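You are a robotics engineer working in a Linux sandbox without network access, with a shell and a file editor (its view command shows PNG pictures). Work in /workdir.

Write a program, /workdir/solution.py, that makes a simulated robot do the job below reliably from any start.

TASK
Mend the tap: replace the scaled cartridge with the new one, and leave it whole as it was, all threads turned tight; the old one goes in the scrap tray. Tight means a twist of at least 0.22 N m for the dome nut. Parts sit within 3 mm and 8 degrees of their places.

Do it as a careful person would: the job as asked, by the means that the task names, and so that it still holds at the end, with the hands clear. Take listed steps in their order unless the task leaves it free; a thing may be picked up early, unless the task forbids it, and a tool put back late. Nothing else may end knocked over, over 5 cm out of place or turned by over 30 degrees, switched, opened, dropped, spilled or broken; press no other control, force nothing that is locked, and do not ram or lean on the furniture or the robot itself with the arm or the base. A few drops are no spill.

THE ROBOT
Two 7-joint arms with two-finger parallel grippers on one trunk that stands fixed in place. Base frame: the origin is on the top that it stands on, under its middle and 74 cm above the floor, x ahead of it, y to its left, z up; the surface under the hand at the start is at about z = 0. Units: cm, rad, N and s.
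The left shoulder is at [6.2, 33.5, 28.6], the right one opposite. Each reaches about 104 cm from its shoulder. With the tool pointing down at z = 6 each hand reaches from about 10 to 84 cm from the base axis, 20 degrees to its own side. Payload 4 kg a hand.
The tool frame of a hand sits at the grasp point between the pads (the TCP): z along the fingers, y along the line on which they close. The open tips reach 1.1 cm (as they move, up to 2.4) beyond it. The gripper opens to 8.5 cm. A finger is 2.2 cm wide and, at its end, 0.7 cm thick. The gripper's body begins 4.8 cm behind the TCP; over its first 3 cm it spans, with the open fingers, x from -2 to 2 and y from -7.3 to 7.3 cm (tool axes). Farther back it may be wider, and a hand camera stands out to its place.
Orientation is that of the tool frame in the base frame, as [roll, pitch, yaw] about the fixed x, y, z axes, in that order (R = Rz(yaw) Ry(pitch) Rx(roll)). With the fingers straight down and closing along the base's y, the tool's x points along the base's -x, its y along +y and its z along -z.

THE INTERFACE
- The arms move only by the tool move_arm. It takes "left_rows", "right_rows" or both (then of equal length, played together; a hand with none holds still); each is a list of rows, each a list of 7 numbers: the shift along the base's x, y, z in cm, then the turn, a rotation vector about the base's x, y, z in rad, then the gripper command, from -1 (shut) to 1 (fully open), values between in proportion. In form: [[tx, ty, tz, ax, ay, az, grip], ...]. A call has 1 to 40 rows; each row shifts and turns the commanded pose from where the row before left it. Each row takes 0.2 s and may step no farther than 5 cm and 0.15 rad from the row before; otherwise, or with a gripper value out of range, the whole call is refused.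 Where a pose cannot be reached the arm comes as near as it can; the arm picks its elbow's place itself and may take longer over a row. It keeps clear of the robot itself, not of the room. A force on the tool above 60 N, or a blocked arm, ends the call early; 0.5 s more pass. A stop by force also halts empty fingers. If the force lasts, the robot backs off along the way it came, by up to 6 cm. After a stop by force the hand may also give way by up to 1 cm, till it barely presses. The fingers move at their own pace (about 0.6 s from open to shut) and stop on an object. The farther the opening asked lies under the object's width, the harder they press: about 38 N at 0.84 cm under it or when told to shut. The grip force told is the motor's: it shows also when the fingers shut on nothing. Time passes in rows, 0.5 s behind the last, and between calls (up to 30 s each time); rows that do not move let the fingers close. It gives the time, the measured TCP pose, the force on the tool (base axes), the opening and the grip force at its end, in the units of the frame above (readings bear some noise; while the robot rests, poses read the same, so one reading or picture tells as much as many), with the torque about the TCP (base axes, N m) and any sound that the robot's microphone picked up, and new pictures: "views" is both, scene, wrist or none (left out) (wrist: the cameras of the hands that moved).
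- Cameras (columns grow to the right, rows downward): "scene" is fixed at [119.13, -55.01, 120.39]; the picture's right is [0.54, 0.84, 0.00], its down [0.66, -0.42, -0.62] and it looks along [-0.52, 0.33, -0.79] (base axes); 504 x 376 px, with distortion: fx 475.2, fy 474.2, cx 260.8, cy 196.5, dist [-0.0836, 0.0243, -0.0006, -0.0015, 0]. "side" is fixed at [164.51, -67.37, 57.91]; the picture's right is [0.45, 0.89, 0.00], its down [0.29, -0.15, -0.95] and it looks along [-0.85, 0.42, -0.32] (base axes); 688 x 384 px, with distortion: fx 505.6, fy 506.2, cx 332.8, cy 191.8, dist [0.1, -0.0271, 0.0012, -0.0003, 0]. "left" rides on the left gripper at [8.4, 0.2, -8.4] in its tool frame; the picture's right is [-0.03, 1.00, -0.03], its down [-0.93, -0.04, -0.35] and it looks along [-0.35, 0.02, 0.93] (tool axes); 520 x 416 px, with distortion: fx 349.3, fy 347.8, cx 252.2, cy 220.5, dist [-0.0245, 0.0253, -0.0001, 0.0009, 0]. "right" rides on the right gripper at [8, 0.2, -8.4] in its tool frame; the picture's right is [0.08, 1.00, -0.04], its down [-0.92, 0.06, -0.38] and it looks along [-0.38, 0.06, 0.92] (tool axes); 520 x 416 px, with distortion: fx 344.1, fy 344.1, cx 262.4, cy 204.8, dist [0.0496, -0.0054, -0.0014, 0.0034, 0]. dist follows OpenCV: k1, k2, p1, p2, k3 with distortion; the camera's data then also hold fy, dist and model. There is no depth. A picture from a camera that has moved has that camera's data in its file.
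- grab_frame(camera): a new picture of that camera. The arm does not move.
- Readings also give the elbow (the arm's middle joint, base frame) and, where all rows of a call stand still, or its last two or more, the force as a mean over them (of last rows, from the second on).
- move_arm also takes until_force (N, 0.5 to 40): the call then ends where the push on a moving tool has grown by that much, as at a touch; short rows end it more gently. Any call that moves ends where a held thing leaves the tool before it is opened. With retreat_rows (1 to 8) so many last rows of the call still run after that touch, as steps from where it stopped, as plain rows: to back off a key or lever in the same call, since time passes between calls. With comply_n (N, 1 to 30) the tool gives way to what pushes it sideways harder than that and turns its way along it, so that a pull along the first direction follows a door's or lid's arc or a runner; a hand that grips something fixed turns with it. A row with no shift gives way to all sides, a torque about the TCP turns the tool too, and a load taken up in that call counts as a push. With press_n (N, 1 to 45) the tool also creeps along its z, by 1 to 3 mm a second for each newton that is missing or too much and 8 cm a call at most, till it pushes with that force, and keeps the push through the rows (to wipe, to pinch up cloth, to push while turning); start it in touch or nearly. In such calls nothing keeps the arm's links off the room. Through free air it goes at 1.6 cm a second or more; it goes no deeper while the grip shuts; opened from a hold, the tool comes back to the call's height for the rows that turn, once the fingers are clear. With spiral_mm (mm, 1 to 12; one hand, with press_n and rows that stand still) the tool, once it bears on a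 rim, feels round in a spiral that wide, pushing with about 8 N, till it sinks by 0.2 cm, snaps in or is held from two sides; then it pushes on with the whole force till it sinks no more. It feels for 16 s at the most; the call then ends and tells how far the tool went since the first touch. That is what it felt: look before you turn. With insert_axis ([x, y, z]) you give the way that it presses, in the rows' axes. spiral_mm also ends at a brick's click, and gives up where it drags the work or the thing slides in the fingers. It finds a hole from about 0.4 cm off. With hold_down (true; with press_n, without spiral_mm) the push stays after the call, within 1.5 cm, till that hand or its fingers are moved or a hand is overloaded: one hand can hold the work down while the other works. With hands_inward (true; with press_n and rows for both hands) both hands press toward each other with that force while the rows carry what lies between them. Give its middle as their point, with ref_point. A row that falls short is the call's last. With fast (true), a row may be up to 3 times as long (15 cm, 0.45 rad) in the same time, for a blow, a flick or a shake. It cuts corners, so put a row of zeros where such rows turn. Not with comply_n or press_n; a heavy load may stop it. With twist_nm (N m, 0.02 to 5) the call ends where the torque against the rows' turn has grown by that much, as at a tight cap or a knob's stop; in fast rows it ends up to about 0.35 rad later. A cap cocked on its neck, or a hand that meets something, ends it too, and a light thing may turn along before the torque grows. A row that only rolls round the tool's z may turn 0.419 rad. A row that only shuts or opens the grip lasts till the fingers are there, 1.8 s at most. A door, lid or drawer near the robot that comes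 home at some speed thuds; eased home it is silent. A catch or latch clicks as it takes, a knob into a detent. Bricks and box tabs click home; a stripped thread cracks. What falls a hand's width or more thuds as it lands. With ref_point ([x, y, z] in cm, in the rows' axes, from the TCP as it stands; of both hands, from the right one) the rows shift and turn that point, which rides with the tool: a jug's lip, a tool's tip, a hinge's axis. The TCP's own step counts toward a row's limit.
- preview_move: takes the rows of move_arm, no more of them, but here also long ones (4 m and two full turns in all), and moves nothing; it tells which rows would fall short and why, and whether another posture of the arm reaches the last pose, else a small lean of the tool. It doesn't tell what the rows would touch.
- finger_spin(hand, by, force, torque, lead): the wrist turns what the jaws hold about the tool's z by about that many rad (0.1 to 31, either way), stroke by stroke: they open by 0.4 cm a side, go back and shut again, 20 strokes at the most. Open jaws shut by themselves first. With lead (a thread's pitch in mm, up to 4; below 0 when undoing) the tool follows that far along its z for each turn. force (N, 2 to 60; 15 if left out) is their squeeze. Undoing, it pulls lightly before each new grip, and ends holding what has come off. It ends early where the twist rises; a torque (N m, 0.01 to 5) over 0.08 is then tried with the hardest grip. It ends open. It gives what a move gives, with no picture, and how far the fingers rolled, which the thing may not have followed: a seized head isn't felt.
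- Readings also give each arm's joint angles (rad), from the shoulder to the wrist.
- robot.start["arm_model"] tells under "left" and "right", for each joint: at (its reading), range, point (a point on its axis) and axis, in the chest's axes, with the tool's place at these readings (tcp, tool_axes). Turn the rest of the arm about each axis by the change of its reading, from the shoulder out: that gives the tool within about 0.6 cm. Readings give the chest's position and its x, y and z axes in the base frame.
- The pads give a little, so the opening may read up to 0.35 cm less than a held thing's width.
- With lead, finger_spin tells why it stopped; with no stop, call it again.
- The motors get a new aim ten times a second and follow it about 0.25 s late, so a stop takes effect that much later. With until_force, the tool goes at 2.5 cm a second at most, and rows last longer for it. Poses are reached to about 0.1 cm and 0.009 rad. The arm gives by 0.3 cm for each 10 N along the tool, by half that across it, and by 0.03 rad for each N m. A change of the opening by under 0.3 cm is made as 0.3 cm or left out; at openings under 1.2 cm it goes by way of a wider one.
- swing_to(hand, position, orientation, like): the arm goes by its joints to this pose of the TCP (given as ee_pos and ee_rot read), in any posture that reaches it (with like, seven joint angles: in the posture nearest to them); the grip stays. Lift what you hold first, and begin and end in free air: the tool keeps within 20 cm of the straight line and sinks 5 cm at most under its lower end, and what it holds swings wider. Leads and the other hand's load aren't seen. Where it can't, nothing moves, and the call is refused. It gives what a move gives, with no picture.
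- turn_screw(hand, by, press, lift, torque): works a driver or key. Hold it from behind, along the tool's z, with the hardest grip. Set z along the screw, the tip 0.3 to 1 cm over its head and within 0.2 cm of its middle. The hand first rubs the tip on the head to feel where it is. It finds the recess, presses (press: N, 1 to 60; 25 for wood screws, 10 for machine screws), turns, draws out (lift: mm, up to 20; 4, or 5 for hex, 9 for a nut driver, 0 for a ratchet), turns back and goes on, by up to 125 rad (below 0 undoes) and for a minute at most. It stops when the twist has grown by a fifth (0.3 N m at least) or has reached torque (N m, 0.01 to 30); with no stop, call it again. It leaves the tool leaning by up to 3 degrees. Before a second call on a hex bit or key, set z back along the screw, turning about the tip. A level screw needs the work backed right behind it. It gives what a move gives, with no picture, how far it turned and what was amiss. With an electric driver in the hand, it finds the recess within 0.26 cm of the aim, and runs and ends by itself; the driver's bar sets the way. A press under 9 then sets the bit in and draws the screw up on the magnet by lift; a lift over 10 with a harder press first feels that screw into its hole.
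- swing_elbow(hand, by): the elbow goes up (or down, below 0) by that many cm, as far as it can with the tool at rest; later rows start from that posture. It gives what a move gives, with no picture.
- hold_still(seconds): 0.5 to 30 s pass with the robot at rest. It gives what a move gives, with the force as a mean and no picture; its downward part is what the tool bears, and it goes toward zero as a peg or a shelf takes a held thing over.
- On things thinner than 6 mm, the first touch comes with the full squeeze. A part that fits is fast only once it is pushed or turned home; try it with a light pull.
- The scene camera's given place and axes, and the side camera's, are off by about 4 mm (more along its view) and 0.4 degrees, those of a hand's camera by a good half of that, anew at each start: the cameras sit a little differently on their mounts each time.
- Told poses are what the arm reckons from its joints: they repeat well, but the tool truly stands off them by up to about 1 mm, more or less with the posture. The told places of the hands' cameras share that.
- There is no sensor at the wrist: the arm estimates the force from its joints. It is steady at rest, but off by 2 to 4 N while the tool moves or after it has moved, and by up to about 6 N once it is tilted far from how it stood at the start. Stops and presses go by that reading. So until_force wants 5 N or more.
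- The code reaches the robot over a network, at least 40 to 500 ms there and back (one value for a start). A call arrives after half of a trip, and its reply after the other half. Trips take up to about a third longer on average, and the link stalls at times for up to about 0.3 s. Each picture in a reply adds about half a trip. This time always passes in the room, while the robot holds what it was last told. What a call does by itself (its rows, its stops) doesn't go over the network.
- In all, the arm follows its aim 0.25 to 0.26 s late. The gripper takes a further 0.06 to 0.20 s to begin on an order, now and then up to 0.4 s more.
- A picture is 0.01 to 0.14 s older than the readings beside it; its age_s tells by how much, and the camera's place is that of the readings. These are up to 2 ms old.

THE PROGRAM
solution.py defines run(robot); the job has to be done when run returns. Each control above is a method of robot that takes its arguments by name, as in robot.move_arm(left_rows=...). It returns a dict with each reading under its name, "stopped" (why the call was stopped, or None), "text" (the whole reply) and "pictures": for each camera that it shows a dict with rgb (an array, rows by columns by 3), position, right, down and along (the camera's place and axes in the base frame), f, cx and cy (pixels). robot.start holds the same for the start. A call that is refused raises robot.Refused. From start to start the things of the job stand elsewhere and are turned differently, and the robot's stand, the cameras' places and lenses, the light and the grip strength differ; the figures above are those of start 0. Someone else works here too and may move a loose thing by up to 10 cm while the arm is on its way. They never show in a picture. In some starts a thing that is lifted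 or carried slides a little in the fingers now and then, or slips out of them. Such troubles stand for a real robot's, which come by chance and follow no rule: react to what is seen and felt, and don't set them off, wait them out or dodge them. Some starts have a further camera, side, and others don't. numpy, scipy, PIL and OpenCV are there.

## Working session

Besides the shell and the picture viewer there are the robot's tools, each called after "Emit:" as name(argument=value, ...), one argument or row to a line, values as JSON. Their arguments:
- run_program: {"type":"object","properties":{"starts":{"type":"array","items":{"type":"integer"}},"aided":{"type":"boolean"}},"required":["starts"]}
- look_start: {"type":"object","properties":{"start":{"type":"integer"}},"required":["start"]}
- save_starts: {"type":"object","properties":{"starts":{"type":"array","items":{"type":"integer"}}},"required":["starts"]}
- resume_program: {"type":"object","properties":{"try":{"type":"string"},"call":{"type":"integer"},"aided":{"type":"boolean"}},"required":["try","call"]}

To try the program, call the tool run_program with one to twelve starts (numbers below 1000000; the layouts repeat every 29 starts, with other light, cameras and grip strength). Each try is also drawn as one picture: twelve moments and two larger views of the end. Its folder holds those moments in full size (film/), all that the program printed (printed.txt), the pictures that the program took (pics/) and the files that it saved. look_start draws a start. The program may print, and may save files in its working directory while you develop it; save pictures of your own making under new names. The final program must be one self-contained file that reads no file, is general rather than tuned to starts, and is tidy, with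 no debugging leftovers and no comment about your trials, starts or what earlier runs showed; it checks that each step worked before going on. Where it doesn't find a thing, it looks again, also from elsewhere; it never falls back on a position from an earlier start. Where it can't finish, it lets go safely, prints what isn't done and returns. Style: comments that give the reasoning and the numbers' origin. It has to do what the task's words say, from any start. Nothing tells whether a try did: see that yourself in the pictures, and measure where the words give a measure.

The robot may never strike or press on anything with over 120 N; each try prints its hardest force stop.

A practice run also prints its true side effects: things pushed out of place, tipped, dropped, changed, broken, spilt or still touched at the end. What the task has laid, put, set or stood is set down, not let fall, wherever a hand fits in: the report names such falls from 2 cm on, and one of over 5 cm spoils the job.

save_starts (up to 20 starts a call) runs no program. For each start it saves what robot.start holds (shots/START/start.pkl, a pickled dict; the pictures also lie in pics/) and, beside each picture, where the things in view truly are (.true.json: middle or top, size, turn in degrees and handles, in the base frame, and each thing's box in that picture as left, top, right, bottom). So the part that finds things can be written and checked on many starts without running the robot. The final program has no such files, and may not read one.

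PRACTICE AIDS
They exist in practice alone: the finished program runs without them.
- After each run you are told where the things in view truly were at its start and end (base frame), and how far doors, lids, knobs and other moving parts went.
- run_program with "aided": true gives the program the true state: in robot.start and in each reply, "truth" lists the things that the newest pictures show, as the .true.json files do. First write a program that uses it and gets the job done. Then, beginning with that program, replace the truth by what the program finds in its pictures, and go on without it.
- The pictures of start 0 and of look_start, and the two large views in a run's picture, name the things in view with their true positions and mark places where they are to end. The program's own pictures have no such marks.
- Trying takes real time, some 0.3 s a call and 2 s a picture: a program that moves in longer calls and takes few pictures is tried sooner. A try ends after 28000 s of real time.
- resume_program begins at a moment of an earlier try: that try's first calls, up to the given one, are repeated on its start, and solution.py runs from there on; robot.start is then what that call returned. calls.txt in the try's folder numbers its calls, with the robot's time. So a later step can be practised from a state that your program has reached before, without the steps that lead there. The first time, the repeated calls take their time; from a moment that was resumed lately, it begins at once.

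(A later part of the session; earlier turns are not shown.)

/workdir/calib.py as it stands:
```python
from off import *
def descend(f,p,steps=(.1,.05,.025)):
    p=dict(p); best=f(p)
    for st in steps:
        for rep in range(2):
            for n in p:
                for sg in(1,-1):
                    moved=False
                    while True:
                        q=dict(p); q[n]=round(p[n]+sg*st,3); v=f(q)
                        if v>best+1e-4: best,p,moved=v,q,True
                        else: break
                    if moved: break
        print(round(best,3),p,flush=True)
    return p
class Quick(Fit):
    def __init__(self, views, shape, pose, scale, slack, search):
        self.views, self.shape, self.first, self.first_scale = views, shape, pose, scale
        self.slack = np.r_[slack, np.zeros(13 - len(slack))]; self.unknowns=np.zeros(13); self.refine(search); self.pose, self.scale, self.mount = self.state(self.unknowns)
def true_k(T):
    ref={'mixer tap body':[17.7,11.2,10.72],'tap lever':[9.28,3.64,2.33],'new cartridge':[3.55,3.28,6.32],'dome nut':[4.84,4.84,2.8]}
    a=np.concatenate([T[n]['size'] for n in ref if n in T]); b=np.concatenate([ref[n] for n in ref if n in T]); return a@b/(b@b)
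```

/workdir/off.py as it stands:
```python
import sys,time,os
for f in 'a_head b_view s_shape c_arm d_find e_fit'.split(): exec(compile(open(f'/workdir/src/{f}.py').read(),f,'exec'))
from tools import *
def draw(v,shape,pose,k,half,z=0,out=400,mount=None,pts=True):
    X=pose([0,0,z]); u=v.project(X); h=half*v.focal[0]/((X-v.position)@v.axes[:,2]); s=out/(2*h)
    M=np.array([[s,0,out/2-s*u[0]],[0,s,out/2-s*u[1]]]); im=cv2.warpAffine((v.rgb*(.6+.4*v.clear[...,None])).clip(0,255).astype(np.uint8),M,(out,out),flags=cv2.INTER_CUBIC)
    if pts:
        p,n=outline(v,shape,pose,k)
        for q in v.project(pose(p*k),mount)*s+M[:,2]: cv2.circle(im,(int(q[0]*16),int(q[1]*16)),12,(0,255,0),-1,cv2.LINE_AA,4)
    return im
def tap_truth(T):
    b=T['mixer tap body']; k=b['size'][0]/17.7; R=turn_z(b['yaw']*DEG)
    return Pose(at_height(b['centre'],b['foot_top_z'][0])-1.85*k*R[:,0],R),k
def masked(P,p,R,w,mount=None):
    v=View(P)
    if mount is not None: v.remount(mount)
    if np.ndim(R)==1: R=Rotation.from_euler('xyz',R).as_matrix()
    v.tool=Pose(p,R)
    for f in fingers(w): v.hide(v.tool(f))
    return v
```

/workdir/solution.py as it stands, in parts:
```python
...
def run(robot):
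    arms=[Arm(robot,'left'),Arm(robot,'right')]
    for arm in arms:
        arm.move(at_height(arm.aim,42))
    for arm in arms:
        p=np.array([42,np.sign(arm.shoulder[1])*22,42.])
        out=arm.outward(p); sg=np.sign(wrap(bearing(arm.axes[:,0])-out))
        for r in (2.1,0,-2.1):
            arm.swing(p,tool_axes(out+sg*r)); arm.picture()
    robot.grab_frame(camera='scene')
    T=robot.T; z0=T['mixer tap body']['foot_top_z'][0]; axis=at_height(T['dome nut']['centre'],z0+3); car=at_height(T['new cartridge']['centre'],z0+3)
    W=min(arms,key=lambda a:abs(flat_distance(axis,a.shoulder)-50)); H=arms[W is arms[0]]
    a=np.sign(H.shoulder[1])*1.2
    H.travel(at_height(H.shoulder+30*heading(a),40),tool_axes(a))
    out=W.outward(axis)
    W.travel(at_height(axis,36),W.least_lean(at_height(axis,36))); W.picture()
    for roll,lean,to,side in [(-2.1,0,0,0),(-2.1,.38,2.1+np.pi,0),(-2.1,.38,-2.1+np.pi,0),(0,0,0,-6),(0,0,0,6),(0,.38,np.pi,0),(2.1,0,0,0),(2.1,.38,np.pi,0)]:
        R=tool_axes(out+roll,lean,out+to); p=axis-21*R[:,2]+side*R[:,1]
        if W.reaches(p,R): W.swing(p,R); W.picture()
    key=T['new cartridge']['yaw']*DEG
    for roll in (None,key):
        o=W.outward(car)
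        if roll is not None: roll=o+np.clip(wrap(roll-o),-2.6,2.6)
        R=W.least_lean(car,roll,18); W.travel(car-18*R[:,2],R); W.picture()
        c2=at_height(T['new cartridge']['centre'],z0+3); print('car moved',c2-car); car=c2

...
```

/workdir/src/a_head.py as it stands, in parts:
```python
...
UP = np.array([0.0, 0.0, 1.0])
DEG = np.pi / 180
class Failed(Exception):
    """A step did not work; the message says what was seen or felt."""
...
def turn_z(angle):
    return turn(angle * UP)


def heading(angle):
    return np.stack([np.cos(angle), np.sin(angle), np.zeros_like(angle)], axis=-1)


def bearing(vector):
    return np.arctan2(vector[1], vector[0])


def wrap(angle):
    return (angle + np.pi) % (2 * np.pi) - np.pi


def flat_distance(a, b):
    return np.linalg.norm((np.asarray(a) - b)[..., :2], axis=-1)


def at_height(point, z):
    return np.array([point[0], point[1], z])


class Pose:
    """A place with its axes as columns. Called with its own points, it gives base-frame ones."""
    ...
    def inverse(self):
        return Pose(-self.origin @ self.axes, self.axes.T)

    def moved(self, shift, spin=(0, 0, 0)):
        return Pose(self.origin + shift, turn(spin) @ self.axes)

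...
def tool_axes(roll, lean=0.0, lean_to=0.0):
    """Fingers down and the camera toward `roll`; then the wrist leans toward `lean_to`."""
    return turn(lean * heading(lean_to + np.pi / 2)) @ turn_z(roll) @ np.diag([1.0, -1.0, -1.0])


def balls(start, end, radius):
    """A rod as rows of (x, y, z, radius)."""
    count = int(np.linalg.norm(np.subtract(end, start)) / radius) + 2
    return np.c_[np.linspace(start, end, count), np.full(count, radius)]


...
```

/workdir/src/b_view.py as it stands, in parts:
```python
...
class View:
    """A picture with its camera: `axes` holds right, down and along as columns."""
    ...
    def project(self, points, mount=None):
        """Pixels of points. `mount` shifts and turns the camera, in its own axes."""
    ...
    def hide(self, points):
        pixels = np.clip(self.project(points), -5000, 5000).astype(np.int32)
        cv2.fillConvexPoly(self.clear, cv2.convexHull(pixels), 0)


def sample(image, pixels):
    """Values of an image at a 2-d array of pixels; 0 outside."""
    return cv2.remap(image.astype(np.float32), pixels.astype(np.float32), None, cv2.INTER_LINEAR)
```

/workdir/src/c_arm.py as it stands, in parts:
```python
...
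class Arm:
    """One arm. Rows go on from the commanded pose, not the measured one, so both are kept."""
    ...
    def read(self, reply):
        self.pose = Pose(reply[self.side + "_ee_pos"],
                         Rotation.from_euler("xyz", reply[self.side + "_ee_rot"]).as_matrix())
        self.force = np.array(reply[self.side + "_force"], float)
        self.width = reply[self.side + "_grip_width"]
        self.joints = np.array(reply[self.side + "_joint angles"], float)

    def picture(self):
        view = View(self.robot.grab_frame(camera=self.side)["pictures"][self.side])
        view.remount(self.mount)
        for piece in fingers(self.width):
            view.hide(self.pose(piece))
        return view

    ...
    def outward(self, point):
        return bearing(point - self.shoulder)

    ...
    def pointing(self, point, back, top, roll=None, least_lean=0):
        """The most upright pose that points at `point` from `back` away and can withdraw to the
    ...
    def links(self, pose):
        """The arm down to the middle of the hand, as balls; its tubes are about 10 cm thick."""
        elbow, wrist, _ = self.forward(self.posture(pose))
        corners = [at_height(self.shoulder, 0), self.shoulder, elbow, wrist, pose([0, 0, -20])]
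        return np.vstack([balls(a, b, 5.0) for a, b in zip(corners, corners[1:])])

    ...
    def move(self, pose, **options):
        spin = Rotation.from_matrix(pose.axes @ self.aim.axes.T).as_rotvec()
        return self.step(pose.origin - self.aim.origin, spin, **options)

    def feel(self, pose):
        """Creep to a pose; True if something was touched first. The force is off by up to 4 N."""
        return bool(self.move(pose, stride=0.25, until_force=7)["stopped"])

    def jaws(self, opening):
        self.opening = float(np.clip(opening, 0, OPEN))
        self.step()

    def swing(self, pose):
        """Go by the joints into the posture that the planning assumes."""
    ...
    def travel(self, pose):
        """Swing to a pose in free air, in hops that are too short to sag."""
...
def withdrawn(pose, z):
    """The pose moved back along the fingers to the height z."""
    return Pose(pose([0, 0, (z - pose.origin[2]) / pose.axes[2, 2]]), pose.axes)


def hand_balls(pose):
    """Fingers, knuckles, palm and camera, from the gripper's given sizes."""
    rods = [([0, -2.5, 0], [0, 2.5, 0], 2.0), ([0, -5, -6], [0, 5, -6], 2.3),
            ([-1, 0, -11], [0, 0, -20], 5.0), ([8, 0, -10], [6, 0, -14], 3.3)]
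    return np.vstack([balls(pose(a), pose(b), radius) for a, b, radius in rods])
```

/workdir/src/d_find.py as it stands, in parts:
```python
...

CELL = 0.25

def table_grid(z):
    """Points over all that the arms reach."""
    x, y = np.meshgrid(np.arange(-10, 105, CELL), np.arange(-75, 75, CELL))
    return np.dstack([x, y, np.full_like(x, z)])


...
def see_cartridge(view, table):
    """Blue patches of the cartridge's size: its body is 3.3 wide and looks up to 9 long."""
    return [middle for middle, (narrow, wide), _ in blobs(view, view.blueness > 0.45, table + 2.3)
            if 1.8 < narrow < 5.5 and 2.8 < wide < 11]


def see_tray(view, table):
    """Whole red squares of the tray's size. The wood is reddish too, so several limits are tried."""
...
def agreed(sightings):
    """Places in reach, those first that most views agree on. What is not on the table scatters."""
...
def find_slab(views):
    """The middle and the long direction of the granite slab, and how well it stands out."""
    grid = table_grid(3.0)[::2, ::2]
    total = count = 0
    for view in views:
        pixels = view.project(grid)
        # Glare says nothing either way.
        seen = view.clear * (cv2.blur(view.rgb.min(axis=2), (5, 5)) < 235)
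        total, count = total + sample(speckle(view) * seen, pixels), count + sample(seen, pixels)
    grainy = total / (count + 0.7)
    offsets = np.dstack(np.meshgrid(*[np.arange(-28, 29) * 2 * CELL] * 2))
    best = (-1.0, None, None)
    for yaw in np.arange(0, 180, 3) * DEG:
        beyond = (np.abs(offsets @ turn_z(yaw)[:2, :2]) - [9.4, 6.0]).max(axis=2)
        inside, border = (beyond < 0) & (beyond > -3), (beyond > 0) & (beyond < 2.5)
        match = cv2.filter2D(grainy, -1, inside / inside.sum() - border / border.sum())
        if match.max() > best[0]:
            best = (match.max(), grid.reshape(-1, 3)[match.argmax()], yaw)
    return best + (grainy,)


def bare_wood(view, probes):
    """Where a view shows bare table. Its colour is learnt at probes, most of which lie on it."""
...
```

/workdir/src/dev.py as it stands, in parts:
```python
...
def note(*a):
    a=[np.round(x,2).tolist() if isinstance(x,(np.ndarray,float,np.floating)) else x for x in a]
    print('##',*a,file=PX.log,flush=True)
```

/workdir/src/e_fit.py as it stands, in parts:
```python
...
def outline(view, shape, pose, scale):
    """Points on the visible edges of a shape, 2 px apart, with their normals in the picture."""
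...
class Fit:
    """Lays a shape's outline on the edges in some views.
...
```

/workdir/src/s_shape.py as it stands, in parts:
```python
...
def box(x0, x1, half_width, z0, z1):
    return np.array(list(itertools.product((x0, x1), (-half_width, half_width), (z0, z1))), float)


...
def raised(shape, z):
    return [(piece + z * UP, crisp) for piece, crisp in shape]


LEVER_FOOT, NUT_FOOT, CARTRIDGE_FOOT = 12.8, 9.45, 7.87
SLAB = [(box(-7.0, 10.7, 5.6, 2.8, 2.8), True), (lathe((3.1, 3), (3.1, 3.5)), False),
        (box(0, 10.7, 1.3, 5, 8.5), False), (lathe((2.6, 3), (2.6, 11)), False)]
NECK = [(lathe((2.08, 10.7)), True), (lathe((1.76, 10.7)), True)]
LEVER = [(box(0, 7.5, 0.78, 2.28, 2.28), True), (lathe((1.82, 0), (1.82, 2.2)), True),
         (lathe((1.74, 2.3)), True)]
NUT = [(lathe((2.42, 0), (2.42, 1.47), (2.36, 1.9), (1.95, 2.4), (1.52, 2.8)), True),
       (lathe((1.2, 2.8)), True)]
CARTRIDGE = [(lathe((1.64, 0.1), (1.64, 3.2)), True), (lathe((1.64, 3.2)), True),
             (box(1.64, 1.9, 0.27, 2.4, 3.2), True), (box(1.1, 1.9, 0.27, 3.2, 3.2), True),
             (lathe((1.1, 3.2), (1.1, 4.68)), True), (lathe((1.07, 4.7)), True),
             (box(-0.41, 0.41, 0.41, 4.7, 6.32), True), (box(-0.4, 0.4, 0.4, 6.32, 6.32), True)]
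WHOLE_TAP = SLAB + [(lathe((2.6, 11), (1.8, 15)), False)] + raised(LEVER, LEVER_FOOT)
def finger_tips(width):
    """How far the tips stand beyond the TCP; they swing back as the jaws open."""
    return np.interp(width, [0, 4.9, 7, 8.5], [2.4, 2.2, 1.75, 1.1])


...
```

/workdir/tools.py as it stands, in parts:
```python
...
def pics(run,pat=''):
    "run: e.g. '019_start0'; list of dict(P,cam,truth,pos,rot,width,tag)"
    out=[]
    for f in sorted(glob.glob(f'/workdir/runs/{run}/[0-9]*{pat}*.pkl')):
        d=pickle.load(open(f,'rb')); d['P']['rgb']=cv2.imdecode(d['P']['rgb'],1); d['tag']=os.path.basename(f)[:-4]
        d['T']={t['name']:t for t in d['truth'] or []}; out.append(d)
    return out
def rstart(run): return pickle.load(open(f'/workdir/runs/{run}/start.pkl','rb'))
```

View /workdir/v/r2.png

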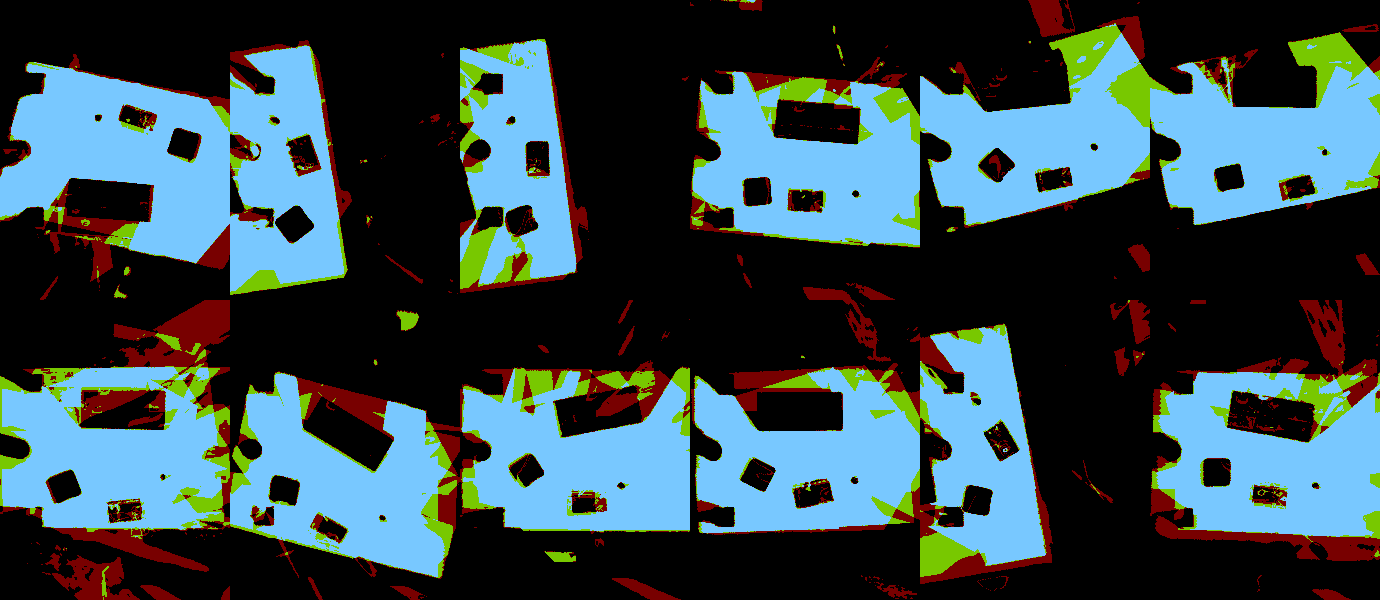

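```bash
cd /workdir && python - <<'EOF'
s=open('src/d_find.py').read()
s=s.replace("CELL = 0.25","CELL = 0.5").replace("table_grid(3.0)[::2, ::2]","table_grid(3.0)").replace("* 2 * CELL","* CELL").replace("return best + (grainy,)","return best")
s+='''
class Table:
    """A map of the bare table, and of what else stands on it besides the job's own things."""

    def __init__(self, views, things):
        grid = table_grid(0.0)
        self.corner = grid[0, 0, :2]
        ring = heading(np.arange(0, 360, 10) * DEG)
        probes = np.vstack([middle + radius * ring for middle, _ in things for radius in (11, 14)])
        votes = sum(sample(bare_wood(view, probes), view.project(grid)) for view in views)
        bare = cv2.medianBlur((votes > 2.5).astype(np.uint8), 5)
        self.bare = cv2.distanceTransform(bare, cv2.DIST_L2, 5) * CELL
        # Holes in the table's outline may be tall, as the leaflet is; outside it is free air.
        holes = np.zeros_like(bare)
        contours = cv2.findContours(bare, cv2.RETR_EXTERNAL, cv2.CHAIN_APPROX_SIMPLE)[0]
        if contours:
            cv2.fillConvexPoly(holes, cv2.convexHull(max(contours, key=cv2.contourArea)), 1)
        holes[votes > 1.5] = 0
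        for middle, radius in things:
            holes[flat_distance(grid, middle) < radius] = 0
        holes = cv2.morphologyEx(holes, cv2.MORPH_OPEN, np.ones((9, 9)))
        self.open = cv2.distanceTransform(1 - holes, cv2.DIST_L2, 5) * CELL

    def at(self, image, points):
        return sample(image, (np.reshape(points, (1, -1, 3))[..., :2] - self.corner) / CELL)[0]

    def bare_radius(self, points):
        return self.at(self.bare, points)

    def gap(self, body):
        """How far the balls that hang under the leaflet's height (27 cm) are from tall things."""
        low = body[body[:, 2] - body[:, 3] < 28]
        return (self.at(self.open, low[:, :3]) - low[:, 3]).min() if len(low) else np.inf

'''
open('src/d_find.py','w').write(s)
s=open('src/e_fit.py').read()
s+='''
def scan(view, shape, poses, scale, shifts):
    """Tries a shape at each pose and shift; gives the poses, those on the clearest edges first."""
    slopes = [cv2.Sobel(cv2.GaussianBlur(view.rgb, (0, 0), 1.0), -1, *order) / 4 * view.clear[..., None]
              for order in ((1, 0), (0, 1))]
    found = []
    for pose in poses:
        points, normals = outline(view, shape, pose, scale)
        if len(points) < 20:
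            continue
        pixels = view.project(pose(points * scale) + shifts[:, None])
        across = sum(sample(slope, pixels) * part[:, None] for slope, part in zip(slopes, normals.T))
        strength = (across ** 2).sum(axis=2)
        scores = (strength / (strength + 20.0 ** 2)).mean(axis=1)
        found.append((scores.max(), pose.moved(shifts[scores.argmax()])))
    return [pose for _, pose in sorted(found, key=lambda item: -item[0])]


def square(radius, pitch):
    """Level shifts on a grid."""
    ticks = np.arange(-radius, radius + pitch / 2, pitch)
    return np.array(list(itertools.product(ticks, ticks, [0.0])))

'''
open('src/e_fit.py','w').write(s)
EOF
cat > src/f_job.py <<'EOF'

# ---------------------------------------------------------------- the job

class Part:
    """A loose part. `width` is where the jaws take it, `grip` how high over its foot the tips
    end, `seat` how high its foot stands on the tap, and `entry` how far it slides on there."""

    def __init__(self, name, shape, width, grip, seat, entry):
        self.name, self.shape, self.width, self.grip = name, shape, width, grip
        self.seat, self.entry = seat, entry
        self.height = max(piece[:, 2].max() for piece, _ in shape)
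        self.pose = None  # on the table
        self.held = None  # in the tool's frame


class Job:
    def __init__(self, robot):
        self.robot = robot
        self.arms = [Arm(robot, "left"), Arm(robot, "right")]
        self.worker, self.helper = self.arms
        self.lever = Part("lever", LEVER, 3.64, 0.3, LEVER_FOOT, 1.45)
        self.nut = Part("dome nut", NUT, 4.86, 0.35, NUT_FOOT, 1.6)
        self.old = Part("old cartridge", CARTRIDGE, 2.22, 3.45, CARTRIDGE_FOOT, 2.85)
        self.new = Part("new cartridge", CARTRIDGE, 2.22, 3.45, CARTRIDGE_FOOT, 2.85)
        self.mounted = [self.old, self.nut, self.lever]
        self.tap = self.tray = self.table = None
        self.scale = 1.04

    @property
    def level(self):
        """The height of the table."""
        return self.tap.origin[2]

    @property
    def safe(self):
        """The TCP's height at which the fingers and their load pass over the tap."""
        return self.level + 20 * self.scale

    # Looking

    def survey(self):
        """Look all round with both hands, from further places till everything is found."""
        views = [View(picture) for picture in self.robot.start["pictures"].values()]
        for arm in self.arms:
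            arm.step((42 - arm.aim.origin[2]) * UP)
        for x, y in ((42, 22), (54, 34), (30, 18)):
            posts = {arm: np.array([x, y * np.sign(arm.shoulder[1]), 42.0]) for arm in self.arms}
            # The hand that is nearer the middle makes way first.
            for arm in sorted(self.arms, key=lambda arm: arm.aim.origin[1] * arm.shoulder[1]):
                out = arm.outward(posts[arm])
                third = np.copysign(120 * DEG, wrap(arm.aim.yaw - out))
                arm.swing(Pose(posts[arm], tool_axes(out + third)))
                views.append(arm.picture())
                for _ in range(2):
                    arm.step(spin=-third * UP, turn_stride=0.3)
                    views.append(arm.picture())
            views.append(View(self.robot.grab_frame(camera="scene")["pictures"]["scene"]))
            score, middle, yaw = find_slab(views)
            cartridges = agreed(point for view in views for point in see_cartridge(view, 0.0))
            trays = agreed(point for view in views for point in see_tray(view, 0.0))
            note('survey', score, middle, yaw / DEG, cartridges[:2], trays[:2])
            if score > 0.3 and all(places and places[0][1] >= 2 for places in (cartridges, trays)):
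                self.tap = Pose(at_height(middle, 0), turn_z(yaw))
                self.new.pose, self.tray = Pose(at_height(cartridges[0][0], 0), np.eye(3)), trays[0][0]
                self.table = Table(views, [(middle, 13), (self.tray, 12), (self.new.pose.origin, 5)])
                return
        raise Failed("the tap, the new cartridge and the tray are not all to be seen")

    def share_out(self):
        """The worker must stand upright over the tap, and had best reach the cartridge so too."""
        def merit(arm):
            def room(point, *heights):
                axes = tool_axes(arm.outward(point))
                return arm.room(*(Pose(at_height(point, z), axes) for z in heights))
            over_tap = room(self.tap.origin, 11, 21)
            return over_tap > 0.1, room(self.new.pose.origin, 6, 21) > 0, over_tap

        self.helper, self.worker = sorted(self.arms, key=merit)
        self.rest(self.helper)

    def rest(self, arm):
        """High over the table and folded to its own side, where it is out of the other's way."""
        azimuth = np.copysign(60 * DEG, arm.shoulder[1])
        arm.travel(Pose(at_height(arm.shoulder + 32 * heading(azimuth), 40), tool_axes(azimuth)))

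    def measure_tap(self):
        """Six close views give the tap's place and size and the error of the camera's bracket:
        rolling the hand shows that error across the tool, and leaning it shows it along the tool."""
        arm, views = self.worker, []
        middle = at_height(self.tap.origin, 4)
        out = arm.outward(middle)
        for roll, aside, lean in ((-110, 0, 0), (-110, 0, 21), (0, -5, 0), (0, 5, 0),
                                  (110, 0, 21), (110, 0, 0)):
            point = middle + aside * heading(out + np.pi / 2)
            pose = arm.pointing(point, 21, 24, out + roll * DEG, lean)
            if pose is not None:
                arm.travel(pose)
                views.append(arm.picture())
        # The column stands 1.85 behind the slab's middle; the lever shows which end is the front.
        fits = []
        for axes in (self.tap.axes, turn_z(np.pi) @ self.tap.axes):
            pose = Pose(self.tap.origin - 1.85 * self.scale * axes[:, 0], axes)
            slack = [1, 1, 1, 0, 0, 0.1, 0.05]
            rough = Fit(views, SLAB, pose, self.scale, slack, 1.5)
            fits.append(Fit(views, WHOLE_TAP, rough.pose, rough.scale, slack + MOUNT_SLACK, 0.6))
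        best = max(fits, key=lambda fit: fit.score)
        note('measure', [round(f.score, 2) for f in fits], best.pose.origin, best.pose.yaw / DEG, best.scale * 100, best.mount[:3], best.mount[3:] / DEG)
        if best.score < 0.25:
            raise Failed("the tap's outline is not to be made out")
        self.tap, self.scale, arm.mount = best.pose, best.scale, best.mount

    def seat(self, part):
        return Pose(self.tap([0, 0, part.seat * self.scale]), self.tap.axes)

    def check_tap(self, load=None):
        """The tap stands loose and may creep, so it is found anew before each step on it."""
        view = self.worker.picture()
        if load is not None:
            self.check_load(view, load)
        top = self.mounted[-1] if self.mounted else None
        shape = SLAB + (NECK if len(self.mounted) < 2 else raised(NUT[:1], NUT_FOOT))
        if top is not None:
            shape = shape + raised(top.shape[top.shape is not LEVER:], top.seat)
        fit = Fit([view], shape, self.tap, self.scale, [0.5, 0.5, 0, 0, 0, 0.05], 0.7)
        note('tap', fit.score, fit.pose.origin, fit.pose.yaw / DEG, 'moved', fit.pose.origin - self.tap.origin)
        self.tap = fit.pose
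        return view

    def check_load(self, view, part):
        pose = self.worker.pose * part.held
        fit = Fit([view], part.shape, pose, self.scale, [0.2, 0.2, 0.2, 0.05, 0.05, 0.05], 0.5)
        seen = self.worker.pose.inverse() * fit.pose
        note('load', part.name, fit.score, part.held.origin, seen.origin - part.held.origin, Rotation.from_matrix(seen.axes @ part.held.axes.T).as_rotvec() / DEG)
        for piece, _ in part.shape:
            view.hide(fit.pose(piece * self.scale))

    def see_part(self, view, part):
        """The part's pose on the table, or None."""
        guess, reach = part.pose.origin, 1.0
        if part.shape is CARTRIDGE:
            places = see_cartridge(view, self.level)
            if not places:
                return None
            guess = min(places, key=lambda place: flat_distance(place, part.pose.origin))
        yaws = [0] if part.shape is NUT else range(0, 360, 6)
        poses = [Pose(at_height(guess, self.level), turn_z(yaw * DEG)) for yaw in yaws]
        fits = [Fit([view], part.shape, pose, self.scale, [0.3, 0.3, 0, 0, 0, 0.1], 0.3)
                for pose in scan(view, part.shape, poses, self.scale, square(reach, 0.15))[:8]]
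        best = max(fits, key=lambda fit: fit.score, default=None)
        note('see', part.name, best and best.score, best and best.pose.origin, best and best.pose.yaw / DEG)
        return best.pose if best and best.score > 0.2 else None

    # Keeping clear

    def obstacles(self, but=None):
        """The job's own things, as balls."""
        scale, tap = self.scale, self.tap
        rods = [(tap([0, 0, 3]), tap([0, 0, 12.5 * scale]), 2.7),
                (tap([0, 0, 7 * scale]), tap([10 * scale, 0, 7 * scale]), 1.5)]
        rods += [(tap([-6 * scale, y, 1]), tap([9.5 * scale, y, 1]), 2.0) for y in (-4.2, 4.2)]
        rods += [(at_height(self.tray + 7 * side, self.level),) * 2 + (2.5,)
                 for side in heading(np.arange(0, 360, 30) * DEG)]
        for part in (self.lever, self.nut, self.new):
            if part.pose is not None and part is not but:
                end = [6, 0, 1] if part is self.lever else [0, 0, part.height - 2]
                rods.append((part.pose([0, 0, 0.5]), part.pose(end), 2.5))
        return np.vstack([balls(*rod) for rod in rods])

    def clearance(self, pose, but=None):
        """How far the worker's hand, in this pose, stays from everything."""
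        hand = hand_balls(pose)
        return min(gap(hand, self.obstacles(but)), self.table.gap(hand),
                   gap(self.worker.body(pose), self.helper.body(self.helper.aim)) - 2)

    def parking(self, part):
        """A pose of the tool that sets the held part on bare table, clear of all and near the tap."""
        arm, found = self.worker, []
        spots = at_height(self.tap.origin, self.level) + square(45, 2.5)
        for spot, bare in zip(spots, self.table.bare_radius(spots)):
            if bare < 5:
                continue
            upright = Pose(spot, np.eye(3)) * part.held.inverse()
            pose = Pose(spot, turn_z(arm.outward(spot) - upright.yaw)) * part.held.inverse()
            again = Pose(spot + 2 * UP, tool_axes(arm.outward(spot)))
            room = arm.room(pose, withdrawn(pose, self.safe), again, withdrawn(again, self.safe))
            if room > 0:
                clear = min(self.clearance(pose), 6)
                found.append((4 * clear + 3 * min(bare, 10) + 40 * min(room, 0.15)
                              - 0.3 * flat_distance(spot, self.tap.origin), clear, pose))
        _, clear, pose = max(found, key=lambda item: item[0], default=(0, -1, None))
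        if clear < 0.5:
            raise Failed(f"there is no free place for the {part.name}")
        note('parking', part.name, pose.origin, clear, self.table.bare_radius(pose.origin))
        return pose

    # The helper

    def holding_pose(self):
        """Shut fingers on the slab beside the column, lying low with the camera underneath, so
        that the worker's hand turns over them. The spout takes up 55 degrees to either side."""
        worker, helper, found = self.worker, self.helper, []
        out = worker.outward(self.tap.origin)
        working = worker.links(Pose(self.tap([0, 0, 12]), tool_axes(out)))
        things = self.obstacles()
        things = things[flat_distance(things[:, :3], self.tap.origin) > 4]
        for angle, twist in itertools.product(range(55, 306, 5), (0, -12, 12, -24, 24)):
            azimuth = self.tap.yaw + angle * DEG
            axes = tool_axes(azimuth + twist * DEG, 52 * DEG, azimuth)
            corners = box(-1.1, 1.1, 0.7, 2.4, 2.4) @ axes.T
            touch = 4.3 * self.scale * heading(angle * DEG) + 2.8 * self.scale * UP
            pose = Pose(self.tap(touch) - at_height(axes @ [1.1, 0, 2.4], corners[:, 2].min()), axes)
            room = helper.room(pose, *self.way_to_hold(pose))
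            if room < 0 or abs(wrap(azimuth + np.pi - out)) > 130 * DEG:
                continue
            body = helper.body(pose)
            near = body[flat_distance(body[:, :3], helper.shoulder) > 15]
            clear = [gap(helper.links(pose), working), gap(hand_balls(pose)[-3:], things) + 2,
                     self.table.gap(near) + 4]
            # The farther inside the slab's edge it presses, the less the tap tips under a pull.
            inside = min(5.6 - abs(touch[1]) / self.scale, 7.0 + touch[0] / self.scale)
            merit = 3 * min(*clear, 5) + np.minimum(clear, 10).mean() + 10 * min(room, 0.3)
            found.append((merit + 1.5 * inside - abs(twist) / 12, min(clear), pose, angle, twist, room, clear))
        best = max(found, key=lambda item: item[0], default=(0, -1, None))
        note('hold', best[3:])
        if best[1] < 0:
            raise Failed("the second hand finds no room to hold the tap down")
        return best[2]

    def way_to_hold(self, pose):
        beside = Pose(pose([0, 0, -8]), pose.axes)
        return [Pose(at_height(beside.origin, 33), pose.axes), beside]

    def hold_tap(self):
        """The tap weighs about 18 N, less than its push fits take: press it down with 35 N."""
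        arm, pose = self.helper, self.holding_pose()
        above, beside = self.way_to_hold(pose)
        arm.travel(above)
        arm.move(beside)
        arm.swing(beside)
        arm.move(pose.moved(0.9 * UP), stride=1.0)
        tare = arm.force
        if not arm.feel(pose.moved(-1.2 * UP)):
            raise Failed("the second hand does not feel the slab")
        note('touch', arm.pose.origin - pose.origin)
        # The arm springs sideways as it is loaded, which would slide the tap. Moving along the
        # unwanted force, by a little less than the arm gives (20 N a cm), takes that out.
        for _ in range(12):
            excess = arm.force - tare - 35 * UP
            if np.abs(excess).max() < 2.5:
                break
            arm.step(np.clip(excess / 25, -0.6, 0.6), stride=0.3)
        if excess[2] < -10:
            raise Failed("the second hand does not bear on the slab")

    def let_tap_go(self):
        arm = self.helper
        arm.move(arm.pose.moved(0.8 * UP), stride=0.5)
        for pose in reversed(self.way_to_hold(arm.aim)):
            arm.move(pose)
        self.rest(arm)

    # Handling parts

    def grip_point(self, part, pose):
        return pose([0, 0, part.grip * self.scale + finger_tips(part.width * self.scale)])

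    def within_roll(self, roll, point, limit=155):
        """The nearest roll that keeps the last joint off its stop (175 degrees)."""
        out = self.worker.outward(point)
        return out + np.clip(wrap(roll - out), -limit * DEG, limit * DEG)

    def lengthwise(self, pose):
        """The roll with the camera ahead of a part if the wrist allows it, else behind it."""
        ahead = abs(wrap(pose.yaw - self.worker.outward(pose.origin))) < 140 * DEG
        return pose.yaw if ahead else pose.yaw + np.pi

    def over_tap(self, roll, load=None):
        self.worker.travel(Pose(at_height(self.tap.origin, self.safe), tool_axes(roll)))
        return self.check_tap(load)

    def take(self, part, pose, tool):
        """Go down round a part with open jaws, and shut them."""
        arm = self.worker
        arm.jaws(part.width * self.scale + 1.6)
        arm.move(withdrawn(tool, tool.origin[2] + part.height * self.scale - part.grip + 0.6))
        if arm.feel(tool) and arm.feel(tool):
            raise Failed(f"the fingers meet something beside the {part.name}")
        arm.jaws(0)
        if abs(arm.width - part.width * self.scale) > 0.4:
            raise Failed(f"the jaws shut to {arm.width:.1f} cm, which is not the {part.name}")
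        part.held = arm.pose.inverse() * pose
        part.held.origin[1] = 0  # the jaws centre it
        part.pose = None

    def take_from_tap(self, part, roll):
        self.over_tap(roll)
        seat = self.seat(part)
        self.take(part, seat, Pose(self.grip_point(part, seat), tool_axes(roll)))

    def rise(self):
        self.worker.move(withdrawn(self.worker.aim, self.safe), stride=1.5)

    def release(self, part):
        self.worker.jaws(self.worker.width + 1.6)
        part.held = None
        self.rise()

    def pull_off(self, part):
        """The arm stretches by 2 cm before a fit of 36 N gives."""
        arm = self.worker
        start = arm.pose.origin[2]
        arm.step((part.entry + 2.5) * UP, stride=0.2)
        if arm.pose.origin[2] - start < part.entry + 2 or arm.width < part.width - 0.5:
            raise Failed(f"the {part.name} does not come off")
        self.mounted.remove(part)
        self.rise()
        self.check_tap(part)

    def set_down(self, part, tool):
        arm = self.worker
        arm.travel(withdrawn(tool, self.safe))
        self.check_load(arm.picture(), part)
        arm.move(tool.moved(1.2 * UP), stride=1.5)
        if not arm.feel(tool.moved(-1.2 * UP)):
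            raise Failed(f"nothing bears the {part.name}")
        note('setdown', arm.pose.origin - tool.origin)
        part.pose = arm.pose * part.held
        self.release(part)

    def find(self, part):
        arm = self.worker
        for _ in range(4):
            was = part.pose.origin
            arm.travel(withdrawn(arm.pointing(was + 3 * UP, 3, self.safe), self.safe))
            pose = self.see_part(arm.picture(), part)
            if pose is None:
                raise Failed(f"the {part.name} is not to be seen")
            part.pose = pose
            if flat_distance(pose.origin, was) < 3:
                return

    def fetch(self, part):
        """Pick a part up so that the wrist can turn it to the spout's direction over the tap."""
        arm = self.worker
        self.find(part)
        tool = arm.pointing(self.grip_point(part, part.pose), 0, self.safe)
        if tool.axes[2, 2] > -0.999:
            self.bring_nearer(part)
            self.find(part)
        found = []
        for offset in ((0, 180, 20, -20, 160, -160) if part is self.lever else range(-180, 180, 10)):
            tool = Pose(self.grip_point(part, part.pose), tool_axes(part.pose.yaw + offset * DEG))
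            there = Pose(self.grip_point(part, self.seat(part)), tool_axes(self.tap.yaw + offset * DEG))
            room = arm.room(tool) if part is self.nut else min(arm.room(tool), arm.room(there) - 0.1)
            # The key and the lever's arm are seen best when they point at the camera.
            merit = 100 * min(room, 0.05) + min(self.clearance(tool, part), 3)
            found.append((merit - abs(offset) / 180 - abs(np.sin(offset * DEG)) / 2, offset * DEG))
        offset = max(found)[1]
        tool = Pose(self.grip_point(part, part.pose), tool_axes(part.pose.yaw + offset))
        arm.travel(withdrawn(tool, self.safe))
        arm.move(tool.moved(7 * UP))
        pose = self.see_part(arm.picture(), part)
        tool = Pose(self.grip_point(part, pose), tool.axes if part is self.nut else tool_axes(pose.yaw + offset))
        self.take(part, pose, tool)
        self.rise()

    def bring_nearer(self, part):
        """Take a part that the upright tool does not reach with a leaning one, and park it."""
        arm = self.worker
        tips = part.pose([0, 0, part.grip * self.scale])
        tool = arm.pointing(tips, finger_tips(part.width), self.safe)
        tool = tool.moved(1.1 * abs(tool.axes[2, 0]) * UP)  # the tips' lower corner dips by this
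        arm.travel(withdrawn(tool, self.safe))
        self.take(part, part.pose, tool)
        self.rise()
        self.set_down(part, self.parking(part))

    def put_on(self, part, roll=None):
        """Lower the held part onto the tap till it bears; gives how high it is over its seat."""
        arm = self.worker
        self.over_tap((self.seat(part) * part.held.inverse()).yaw if roll is None else roll, part)
        seat = self.seat(part)
        if roll is not None:
            seat.axes = (arm.aim * part.held).axes
        tool = seat * part.held.inverse()
        arm.move(tool.moved((5 * self.scale if part is self.nut else part.entry * self.scale + 0.8) * UP), stride=1.0)
        arm.feel(tool.moved(-0.8 * UP))
        note('put_on', part.name, self.proud(part))
        return self.proud(part)

    def proud(self, part):
        """How high the held part stands over its seat."""
        return (self.worker.pose * part.held).origin[2] - self.seat(part).origin[2]

    def feel_round(self, part, force):
        self.worker.step(press_n=force, spiral_mm=4)
        note('spiral', part.name, self.proud(part))

    # The steps

    def remove_lever(self):
        self.hold_tap()
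        self.take_from_tap(self.lever, self.lengthwise(self.tap))
        self.pull_off(self.lever)
        self.set_down(self.lever, self.parking(self.lever))

    def stroke_middle(self):
        """The roll with the worker's camera away from the helper, as far as the wrist allows."""
        return self.within_roll(bearing(self.helper.aim.axes[:, 2]), self.tap.origin, 105)

    def regrip_nut(self, tool):
        arm = self.worker
        arm.jaws(self.nut.width * self.scale + 1.0)
        arm.move(Pose(tool.origin, arm.aim.axes))
        arm.step(spin=wrap(tool.yaw - arm.aim.yaw) * UP, turn_stride=0.3)
        arm.jaws(0)

    def remove_nut(self):
        arm, nut, middle = self.worker, self.nut, self.stroke_middle()
        self.take_from_tap(nut, middle - STROKE / 2)
        start = arm.aim
        for stroke in range(1, 16):
            before = arm.pose.origin[2]
            arm.step(0.5 * UP, STROKE * UP)
            note('undo', stroke, arm.pose.origin[2] - before)
            if arm.pose.origin[2] - before > 0.35:
                arm.step(0.8 * UP, stride=0.2)
                if arm.pose.origin[2] - before > 1.0:
                    break
            arm.move(Pose(arm.pose.origin, arm.aim.axes))
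            self.regrip_nut(start.moved(stroke * LEAD * UP))
        else:
            raise Failed("the dome nut does not come free")
        self.mounted.remove(nut)
        arm.step(4 * UP, stride=0.5)
        self.rise()
        self.check_tap(nut)
        self.set_down(nut, self.parking(nut))

    def remove_cartridge(self):
        self.take_from_tap(self.old, self.stroke_middle())
        self.pull_off(self.old)
        self.let_tap_go()

    def scrap_cartridge(self):
        arm = self.worker
        for _ in range(2):
            floor = at_height(self.tray, self.level + 0.4)
            tool = arm.pointing(floor, self.old.held.origin[2], self.safe)
            tool = tool.moved(1.64 * self.scale * np.hypot(*tool.axes[:2, 2]) * UP)
            arm.travel(withdrawn(tool, self.safe))
            seen = see_tray(arm.picture(), self.level)
            note('tray', self.tray, seen)
            if not seen or flat_distance(seen[0], self.tray) < 1.5:
                break
            self.tray = seen[0]
        self.set_down(self.old, tool)
        arm.picture()

    def fit_cartridge(self):
        arm, new = self.worker, self.new
        self.fetch(new)
        if self.put_on(new) > 1.2:
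            self.feel_round(new, 25)
        for angle in (2.5, -5, 7.5, -10, 12.5, -15):
            arm.step(press_n=25)
            note('press', self.proud(new))
            if self.proud(new) < 0.3:
                break
            arm.step(spin=angle * DEG * UP, turn_stride=0.03)
        else:
            raise Failed("the new cartridge does not go home")
        self.release(new)
        self.mounted.append(new)
        self.check_tap()

    def fit_nut(self):
        arm, nut = self.worker, self.nut
        self.hold_tap()
        self.fetch(nut)
        middle = self.stroke_middle()
        if self.put_on(nut, middle + STROKE / 2) > 0.9:
            self.feel_round(nut, 8)
        start = Pose(arm.pose.origin, tool_axes(middle + STROKE / 2))
        for stroke in range(1, 16):
            arm.step(-0.25 * UP)
            reply = arm.step(-LEAD * UP, -STROKE * UP, twist_nm=0.5)
            note('do up', stroke, arm.pose.origin - start.origin)
            if reply["stopped"] and all(
                    arm.step(spin=-0.4 * UP, turn_stride=0.02, twist_nm=0.7)["stopped"] for _ in range(2)):
                break
            arm.move(Pose(arm.pose.origin, tool_axes(arm.aim.yaw)))
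            self.regrip_nut(start.moved(-stroke * LEAD * UP))
        else:
            raise Failed("the dome nut does not come tight")
        self.release(nut)
        self.mounted.append(nut)
        self.let_tap_go()
        self.check_tap()

    def fit_lever(self):
        arm, lever = self.worker, self.lever
        self.fetch(lever)
        if self.put_on(lever) > 1.0:
            self.feel_round(lever, 15)
        tare = arm.force[2]
        for _ in range(12):
            reply = arm.step(-0.3 * UP, stride=0.15)
            note('push', self.proud(lever), arm.force[2], reply.get("heard"))
            if reply.get("heard") or arm.force[2] > 45:
                break
        arm.move(arm.pose, stride=0.5)
        self.release(lever)
        self.mounted.append(lever)
        self.check_tap()
        self.rest(arm)


MOUNT_SLACK = [0.2, 0.2, 0.25, 0.004, 0.004, 0.004]
STROKE, LEAD = 120 * DEG, 0.05


def run(robot):
    job = Job(robot)
    steps = [job.survey, job.share_out, job.measure_tap, job.remove_lever, job.remove_nut, job.remove_cartridge,
             job.scrap_cartridge, job.fit_cartridge, job.fit_nut, job.fit_lever]
    for step in steps:
        try:
            step()
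        except (Failed, robot.Refused) as trouble:
            print("Not done:", step.__name__, trouble)
            return
    print("The tap is mended.")
EOF
cat > mk.sh <<'EOF'
cd /workdir; cat src/a_head.py src/s_shape.py src/b_view.py src/d_find.py src/e_fit.py src/c_arm.py src/f_job.py src/dev.py > solution.py; python -m pyflakes solution.py 2>/dev/null; python -c "import solution"
EOF
cat > mock.py <<'EOF'
# offline dry run of the planning: replays a survey's pictures, uses truth for the rest
import sys; sys.path.insert(0,'/workdir')
import solution as S, numpy as np
from solution import *
from tools import *
from off import tap_truth
S.note=lambda *a: None
class Mock:
    class Refused(Exception): pass
    def __init__(s,run):
        s.start=rstart(run); s.D=pics(run); s.i=0; s.st={k:v for k,v in s.start.items() if k.startswith(('left','right'))}; s.st.update(stopped=None,text='')
    def grab_frame(s,camera):
        d=s.D[s.i]; s.i+=1; return dict(pictures={camera:d['P']})
    def swing_to(s,hand,position,orientation,like):
        s.st.update({hand+'_ee_pos':position,hand+'_ee_rot':orientation,hand+'_joint angles':like}); return s.st
    def move_arm(s,**k): return s.st
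if __name__=='__main__':
  for run in sys.argv[1:]:
    m=Mock(run); j=Job(m); j.survey(); j.share_out(); T={}
    for d in m.D[:7]: T.update(d['T'])
    P,j.scale=tap_truth(T); j.tap=Pose(P.origin,P.axes)
    out=[]; S.note=lambda *a: out.append(a)
    j.helper.aim=j.holding_pose(); a,t,r,c=out[0][1]
    txt=f'{run} {j.worker.side} phi {a} tw {t} room {r:.2f} clear {np.round(c,1)}'
    for p in (j.lever,j.nut):
        p.held=Pose([0,0,2.5],tool_axes(0)); p.pose=j.parking(p)*p.held; txt+=f' | {j.tap.inverse()(p.pose.origin)[:2].round()} c{out[-1][3]:.1f} b{out[-1][4][0]:.0f}'
    print(txt)
EOF
sh mk.sh; time python mock.py $(cd runs; ls -dv 019*)
```

```text
019_start0 right phi 135 tw -12 room 0.26 clear [15.7  5.6 14.7] | [ 9. 18.] c5.0 b13 | [-28.  -4.] c5.7 b10
019_start1 left phi 85 tw 0 room 0.17 clear [11.1 11.7  5.6] | [-17.  -6.] c4.4 b9 | [24.  0.] c4.1 b8
019_start2 left phi 65 tw 0 room 0.15 clear [7.3 9.7 6.1] | [45. -3.] c5.3 b10 | [23. -7.] c5.3 b7
019_start3 left phi 55 tw 24 room 0.12 clear [15.8  9.8  3.3] | [-16.  -9.] c5.7 b10 | [-14.  16.] c5.4 b13
019_start4 left phi 115 tw 0 room 0.42 clear [15.8  9.9  5.2] | [13. 23.] c5.4 b11 | [24. -6.] c4.1 b9
019_start5 left phi 80 tw 0 room 0.66 clear [15.8 11.1  9.4] | [29. 30.] c5.8 b12 | [37. 38.] c4.5 b16
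019_start6 left phi 80 tw 0 room 0.37 clear [15.8 11.2  8.2] | [-17.  -2.] c6.0 b7 | [-13.  26.] c4.7 b12
019_start7 left phi 55 tw 0 room 0.34 clear [15.9  8.4  9.1] | [-7. 24.] c5.6 b12 | [-30.   8.] c5.8 b10
019_start8 left phi 55 tw 24 room 0.17 clear [15.9  9.9 10.3] | [-9. 22.] c6.0 b14 | [-17.  -6.] c5.3 b8
019_start9 left phi 55 tw 24 room 0.29 clear [15.8  8.5  8.4] | [-14.  15.] c5.4 b12 | [-15. -11.] c5.1 b9
019_start10 left phi 75 tw 12 room 0.05 clear [5.6 9.9 4. ] | [25.  6.] c5.6 b10 | [36. 12.] c5.6 b12
019_start11 left phi 55 tw 24 room 0.05 clear [15.8  9.8  3.5] | [-19.  -8.] c6.0 b10 | [-11.  16.] c4.1 b12
real	0m17.554s
user	0m16.516s
sys	0m0.567s
```

```bash
cd /workdir && python - <<'EOF'
s=open('src/f_job.py').read()
s=s.replace('''                clear = min(self.clearance(pose), 6)
''','''                way = [Pose(at_height(point, self.safe - 2), pose.axes)
                       for point in np.linspace(self.tap.origin, spot, 4)[1:3]]
                clear = min(self.clearance(pose), *map(self.helper_gap, way), 6)
''')
s=s.replace('''        return min(gap(hand, self.obstacles(but)), self.table.gap(hand),
                   gap(self.worker.body(pose), self.helper.body(self.helper.aim)) - 2)
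''','''        return min(gap(hand, self.obstacles(but)), self.table.gap(hand), self.helper_gap(pose))

    def helper_gap(self, pose):
        return gap(self.worker.body(pose), self.helper.body(self.helper.aim)) - 2
''')
open('src/f_job.py','w').write(s)
EOF
sh mk.sh
```

```text
(no output)
```

Emit:
run_program(
  starts=[0,1,5,8],
  aided=true,
)

```text
start 0: the program ran to its end; ended at 108 s after 48 calls; force stops 0; side effects: none; picture: runs/020_start0/film.png
truly, at the start (base frame, cm): mixer tap body middle [59.0, -16.0, 5.4], turned 19.0 degrees; new cartridge middle [39.5, -16.4, 3.2], turned -15.0 degrees; dome nut middle [57.3, -16.6, 11.0], turned -52.0 degrees; tap lever middle [59.9, -15.7, 14.0], turned 19.0 degrees; scrap tray top [81.8, -3.4, 0.4], turned 16.0 degrees; mixer tap leaflet middle [45.0, 24.6, 13.3], turned 5.0 degrees
truly, at the end (base frame, cm): mixer tap body middle [59.0, -16.0, 5.4], turned 19.0 degrees; new cartridge middle [39.3, -17.4, 3.2], turned -1.0 degrees; dome nut middle [57.3, -16.6, 11.0], turned -52.0 degrees; tap lever middle [59.9, -15.7, 14.0], turned 19.0 degrees; scrap tray top [81.8, -3.4, 0.4], turned 16.0 degrees; scrap tray middle [81.8, -3.4, 1.1], turned 16.0 degrees; mixer tap leaflet middle [45.0, 24.6, 13.3], turned 5.0 degrees
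Not done: remove_lever the second hand does not feel the slab
calls 48 pics 13 cpu 1

start 1: the program ran to its end; ended at 80 s after 42 calls; force stops 0; side effects: none; picture: runs/020_start1/film.png
truly, at the start (base frame, cm): mixer tap body middle [27.7, 2.6, 5.1], turned 71.0 degrees; new cartridge middle [13.0, -14.5, 2.7], turned 90.0 degrees; dome nut middle [27.1, 0.7, 11.1], turned -84.0 degrees; tap lever middle [28.0, 3.6, 14.4], turned 71.0 degrees; scaled cartridge middle [27.1, 0.9, 11.3], turned 71.0 degrees; scrap tray top [22.5, 36.4, -0.3], turned 52.0 degrees; scrap tray middle [22.5, 36.4, 0.3], turned 52.0 degrees
truly, at the end (base frame, cm): mixer tap body middle [27.7, 2.6, 5.1], turned 71.0 degrees; new cartridge middle [13.0, -14.5, 2.7], turned 90.0 degrees; dome nut middle [27.1, 0.7, 11.1], turned -84.0 degrees; tap lever middle [28.0, 3.6, 14.4], turned 71.0 degrees; scaled cartridge middle [27.1, 0.9, 11.3], turned 71.0 degrees; scrap tray top [22.5, 36.4, -0.3], turned 52.0 degrees; scrap tray middle [22.5, 36.4, 0.3], turned 52.0 degrees
Not done: remove_lever it found no way there; nothing moved
calls 42 pics 13 cpu 1

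start 5: the program ran to its end; ended at 98 s after 64 calls; force stops 0; side effects: mixer body is still touched; mixer lever is still touched; picture: runs/020_start5/film.png
truly, at the start (base frame, cm): mixer tap body middle [62.1, 18.2, 5.3], turned 166.0 degrees; new cartridge middle [76.7, 1.2, 3.1], turned 177.0 degrees; dome nut middle [63.9, 17.8, 10.7], turned 166.0 degrees; tap lever middle [61.2, 18.5, 13.8], turned 166.0 degrees; scrap tray top [30.0, 13.5, 0.4], turned 169.0 degrees; scrap tray middle [30.0, 13.5, 1.0], turned 169.0 degrees; mixer tap leaflet middle [52.3, -30.8, 13.2], turned -179.0 degrees
truly, at the end (base frame, cm): mixer tap body middle [62.1, 18.2, 5.3], turned 166.0 degrees; new cartridge middle [76.7, 1.2, 3.1], turned 177.0 degrees; dome nut middle [63.9, 17.8, 10.7], turned 166.0 degrees; tap lever middle [61.2, 18.4, 18.3], turned 166.0 degrees; scaled cartridge middle [63.8, 17.8, 11.0], turned 166.0 degrees; scrap tray top [30.0, 13.5, 0.4], turned 169.0 degrees; scrap tray middle [30.0, 13.5, 1.0], turned 169.0 degrees; mixer tap leaflet middle [52.3, -30.8, 13.2], turned -179.0 degrees
Not done: remove_lever it found no way there; nothing moved
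calls 64 pics 15 cpu 2

start 8: the program ran to its end; ended at 335 s after 169 calls; force stops 0; side effects: none; picture: runs/020_start8/film.png
truly, at the start (base frame, cm): mixer tap body middle [52.1, 26.9, 5.4], turned 177.0 degrees; new cartridge middle [69.7, 18.0, 3.1], turned 142.0 degrees; dome nut middle [54.0, 26.8, 11.1], turned 177.0 degrees; tap lever middle [51.1, 26.9, 14.5], turned 177.0 degrees; scrap tray top [23.7, 10.0, 0.1], turned 147.0 degrees; scrap tray middle [23.7, 10.0, 0.8], turned 147.0 degrees; mixer tap leaflet middle [58.3, -19.1, 13.0], turned 170.0 degrees
truly, at the end (base frame, cm): mixer tap body middle [51.6, 27.8, 5.4], turned 172.0 degrees; new cartridge middle [69.7, 18.0, 3.1], turned 142.0 degrees; dome nut middle [71.6, 31.7, 1.2], turned 64.0 degrees; tap lever middle [58.9, 5.6, 1.0], turned 153.0 degrees; scaled cartridge middle [24.3, 10.4, 3.5], turned 74.0 degrees; scrap tray top [23.7, 10.0, 0.1], turned 147.0 degrees; baby muslin middle [11.2, -73.1, 13.7], its own corners [[25.0, -59.2, 13.7], [-2.8, -59.3, 13.9], [-2.1, -86.7, 13.7], [24.8, -86.8, 13.9]], 100% lying open; ironing board middle [8.2, -73.1, -30.4], turned -180.0 degrees; mixer tap leaflet middle [58.3, -19.1, 13.0], turned 170.0 degrees
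Not done: fit_cartridge the new cartridge is not to be seen
calls 169 pics 25 cpu 3
```

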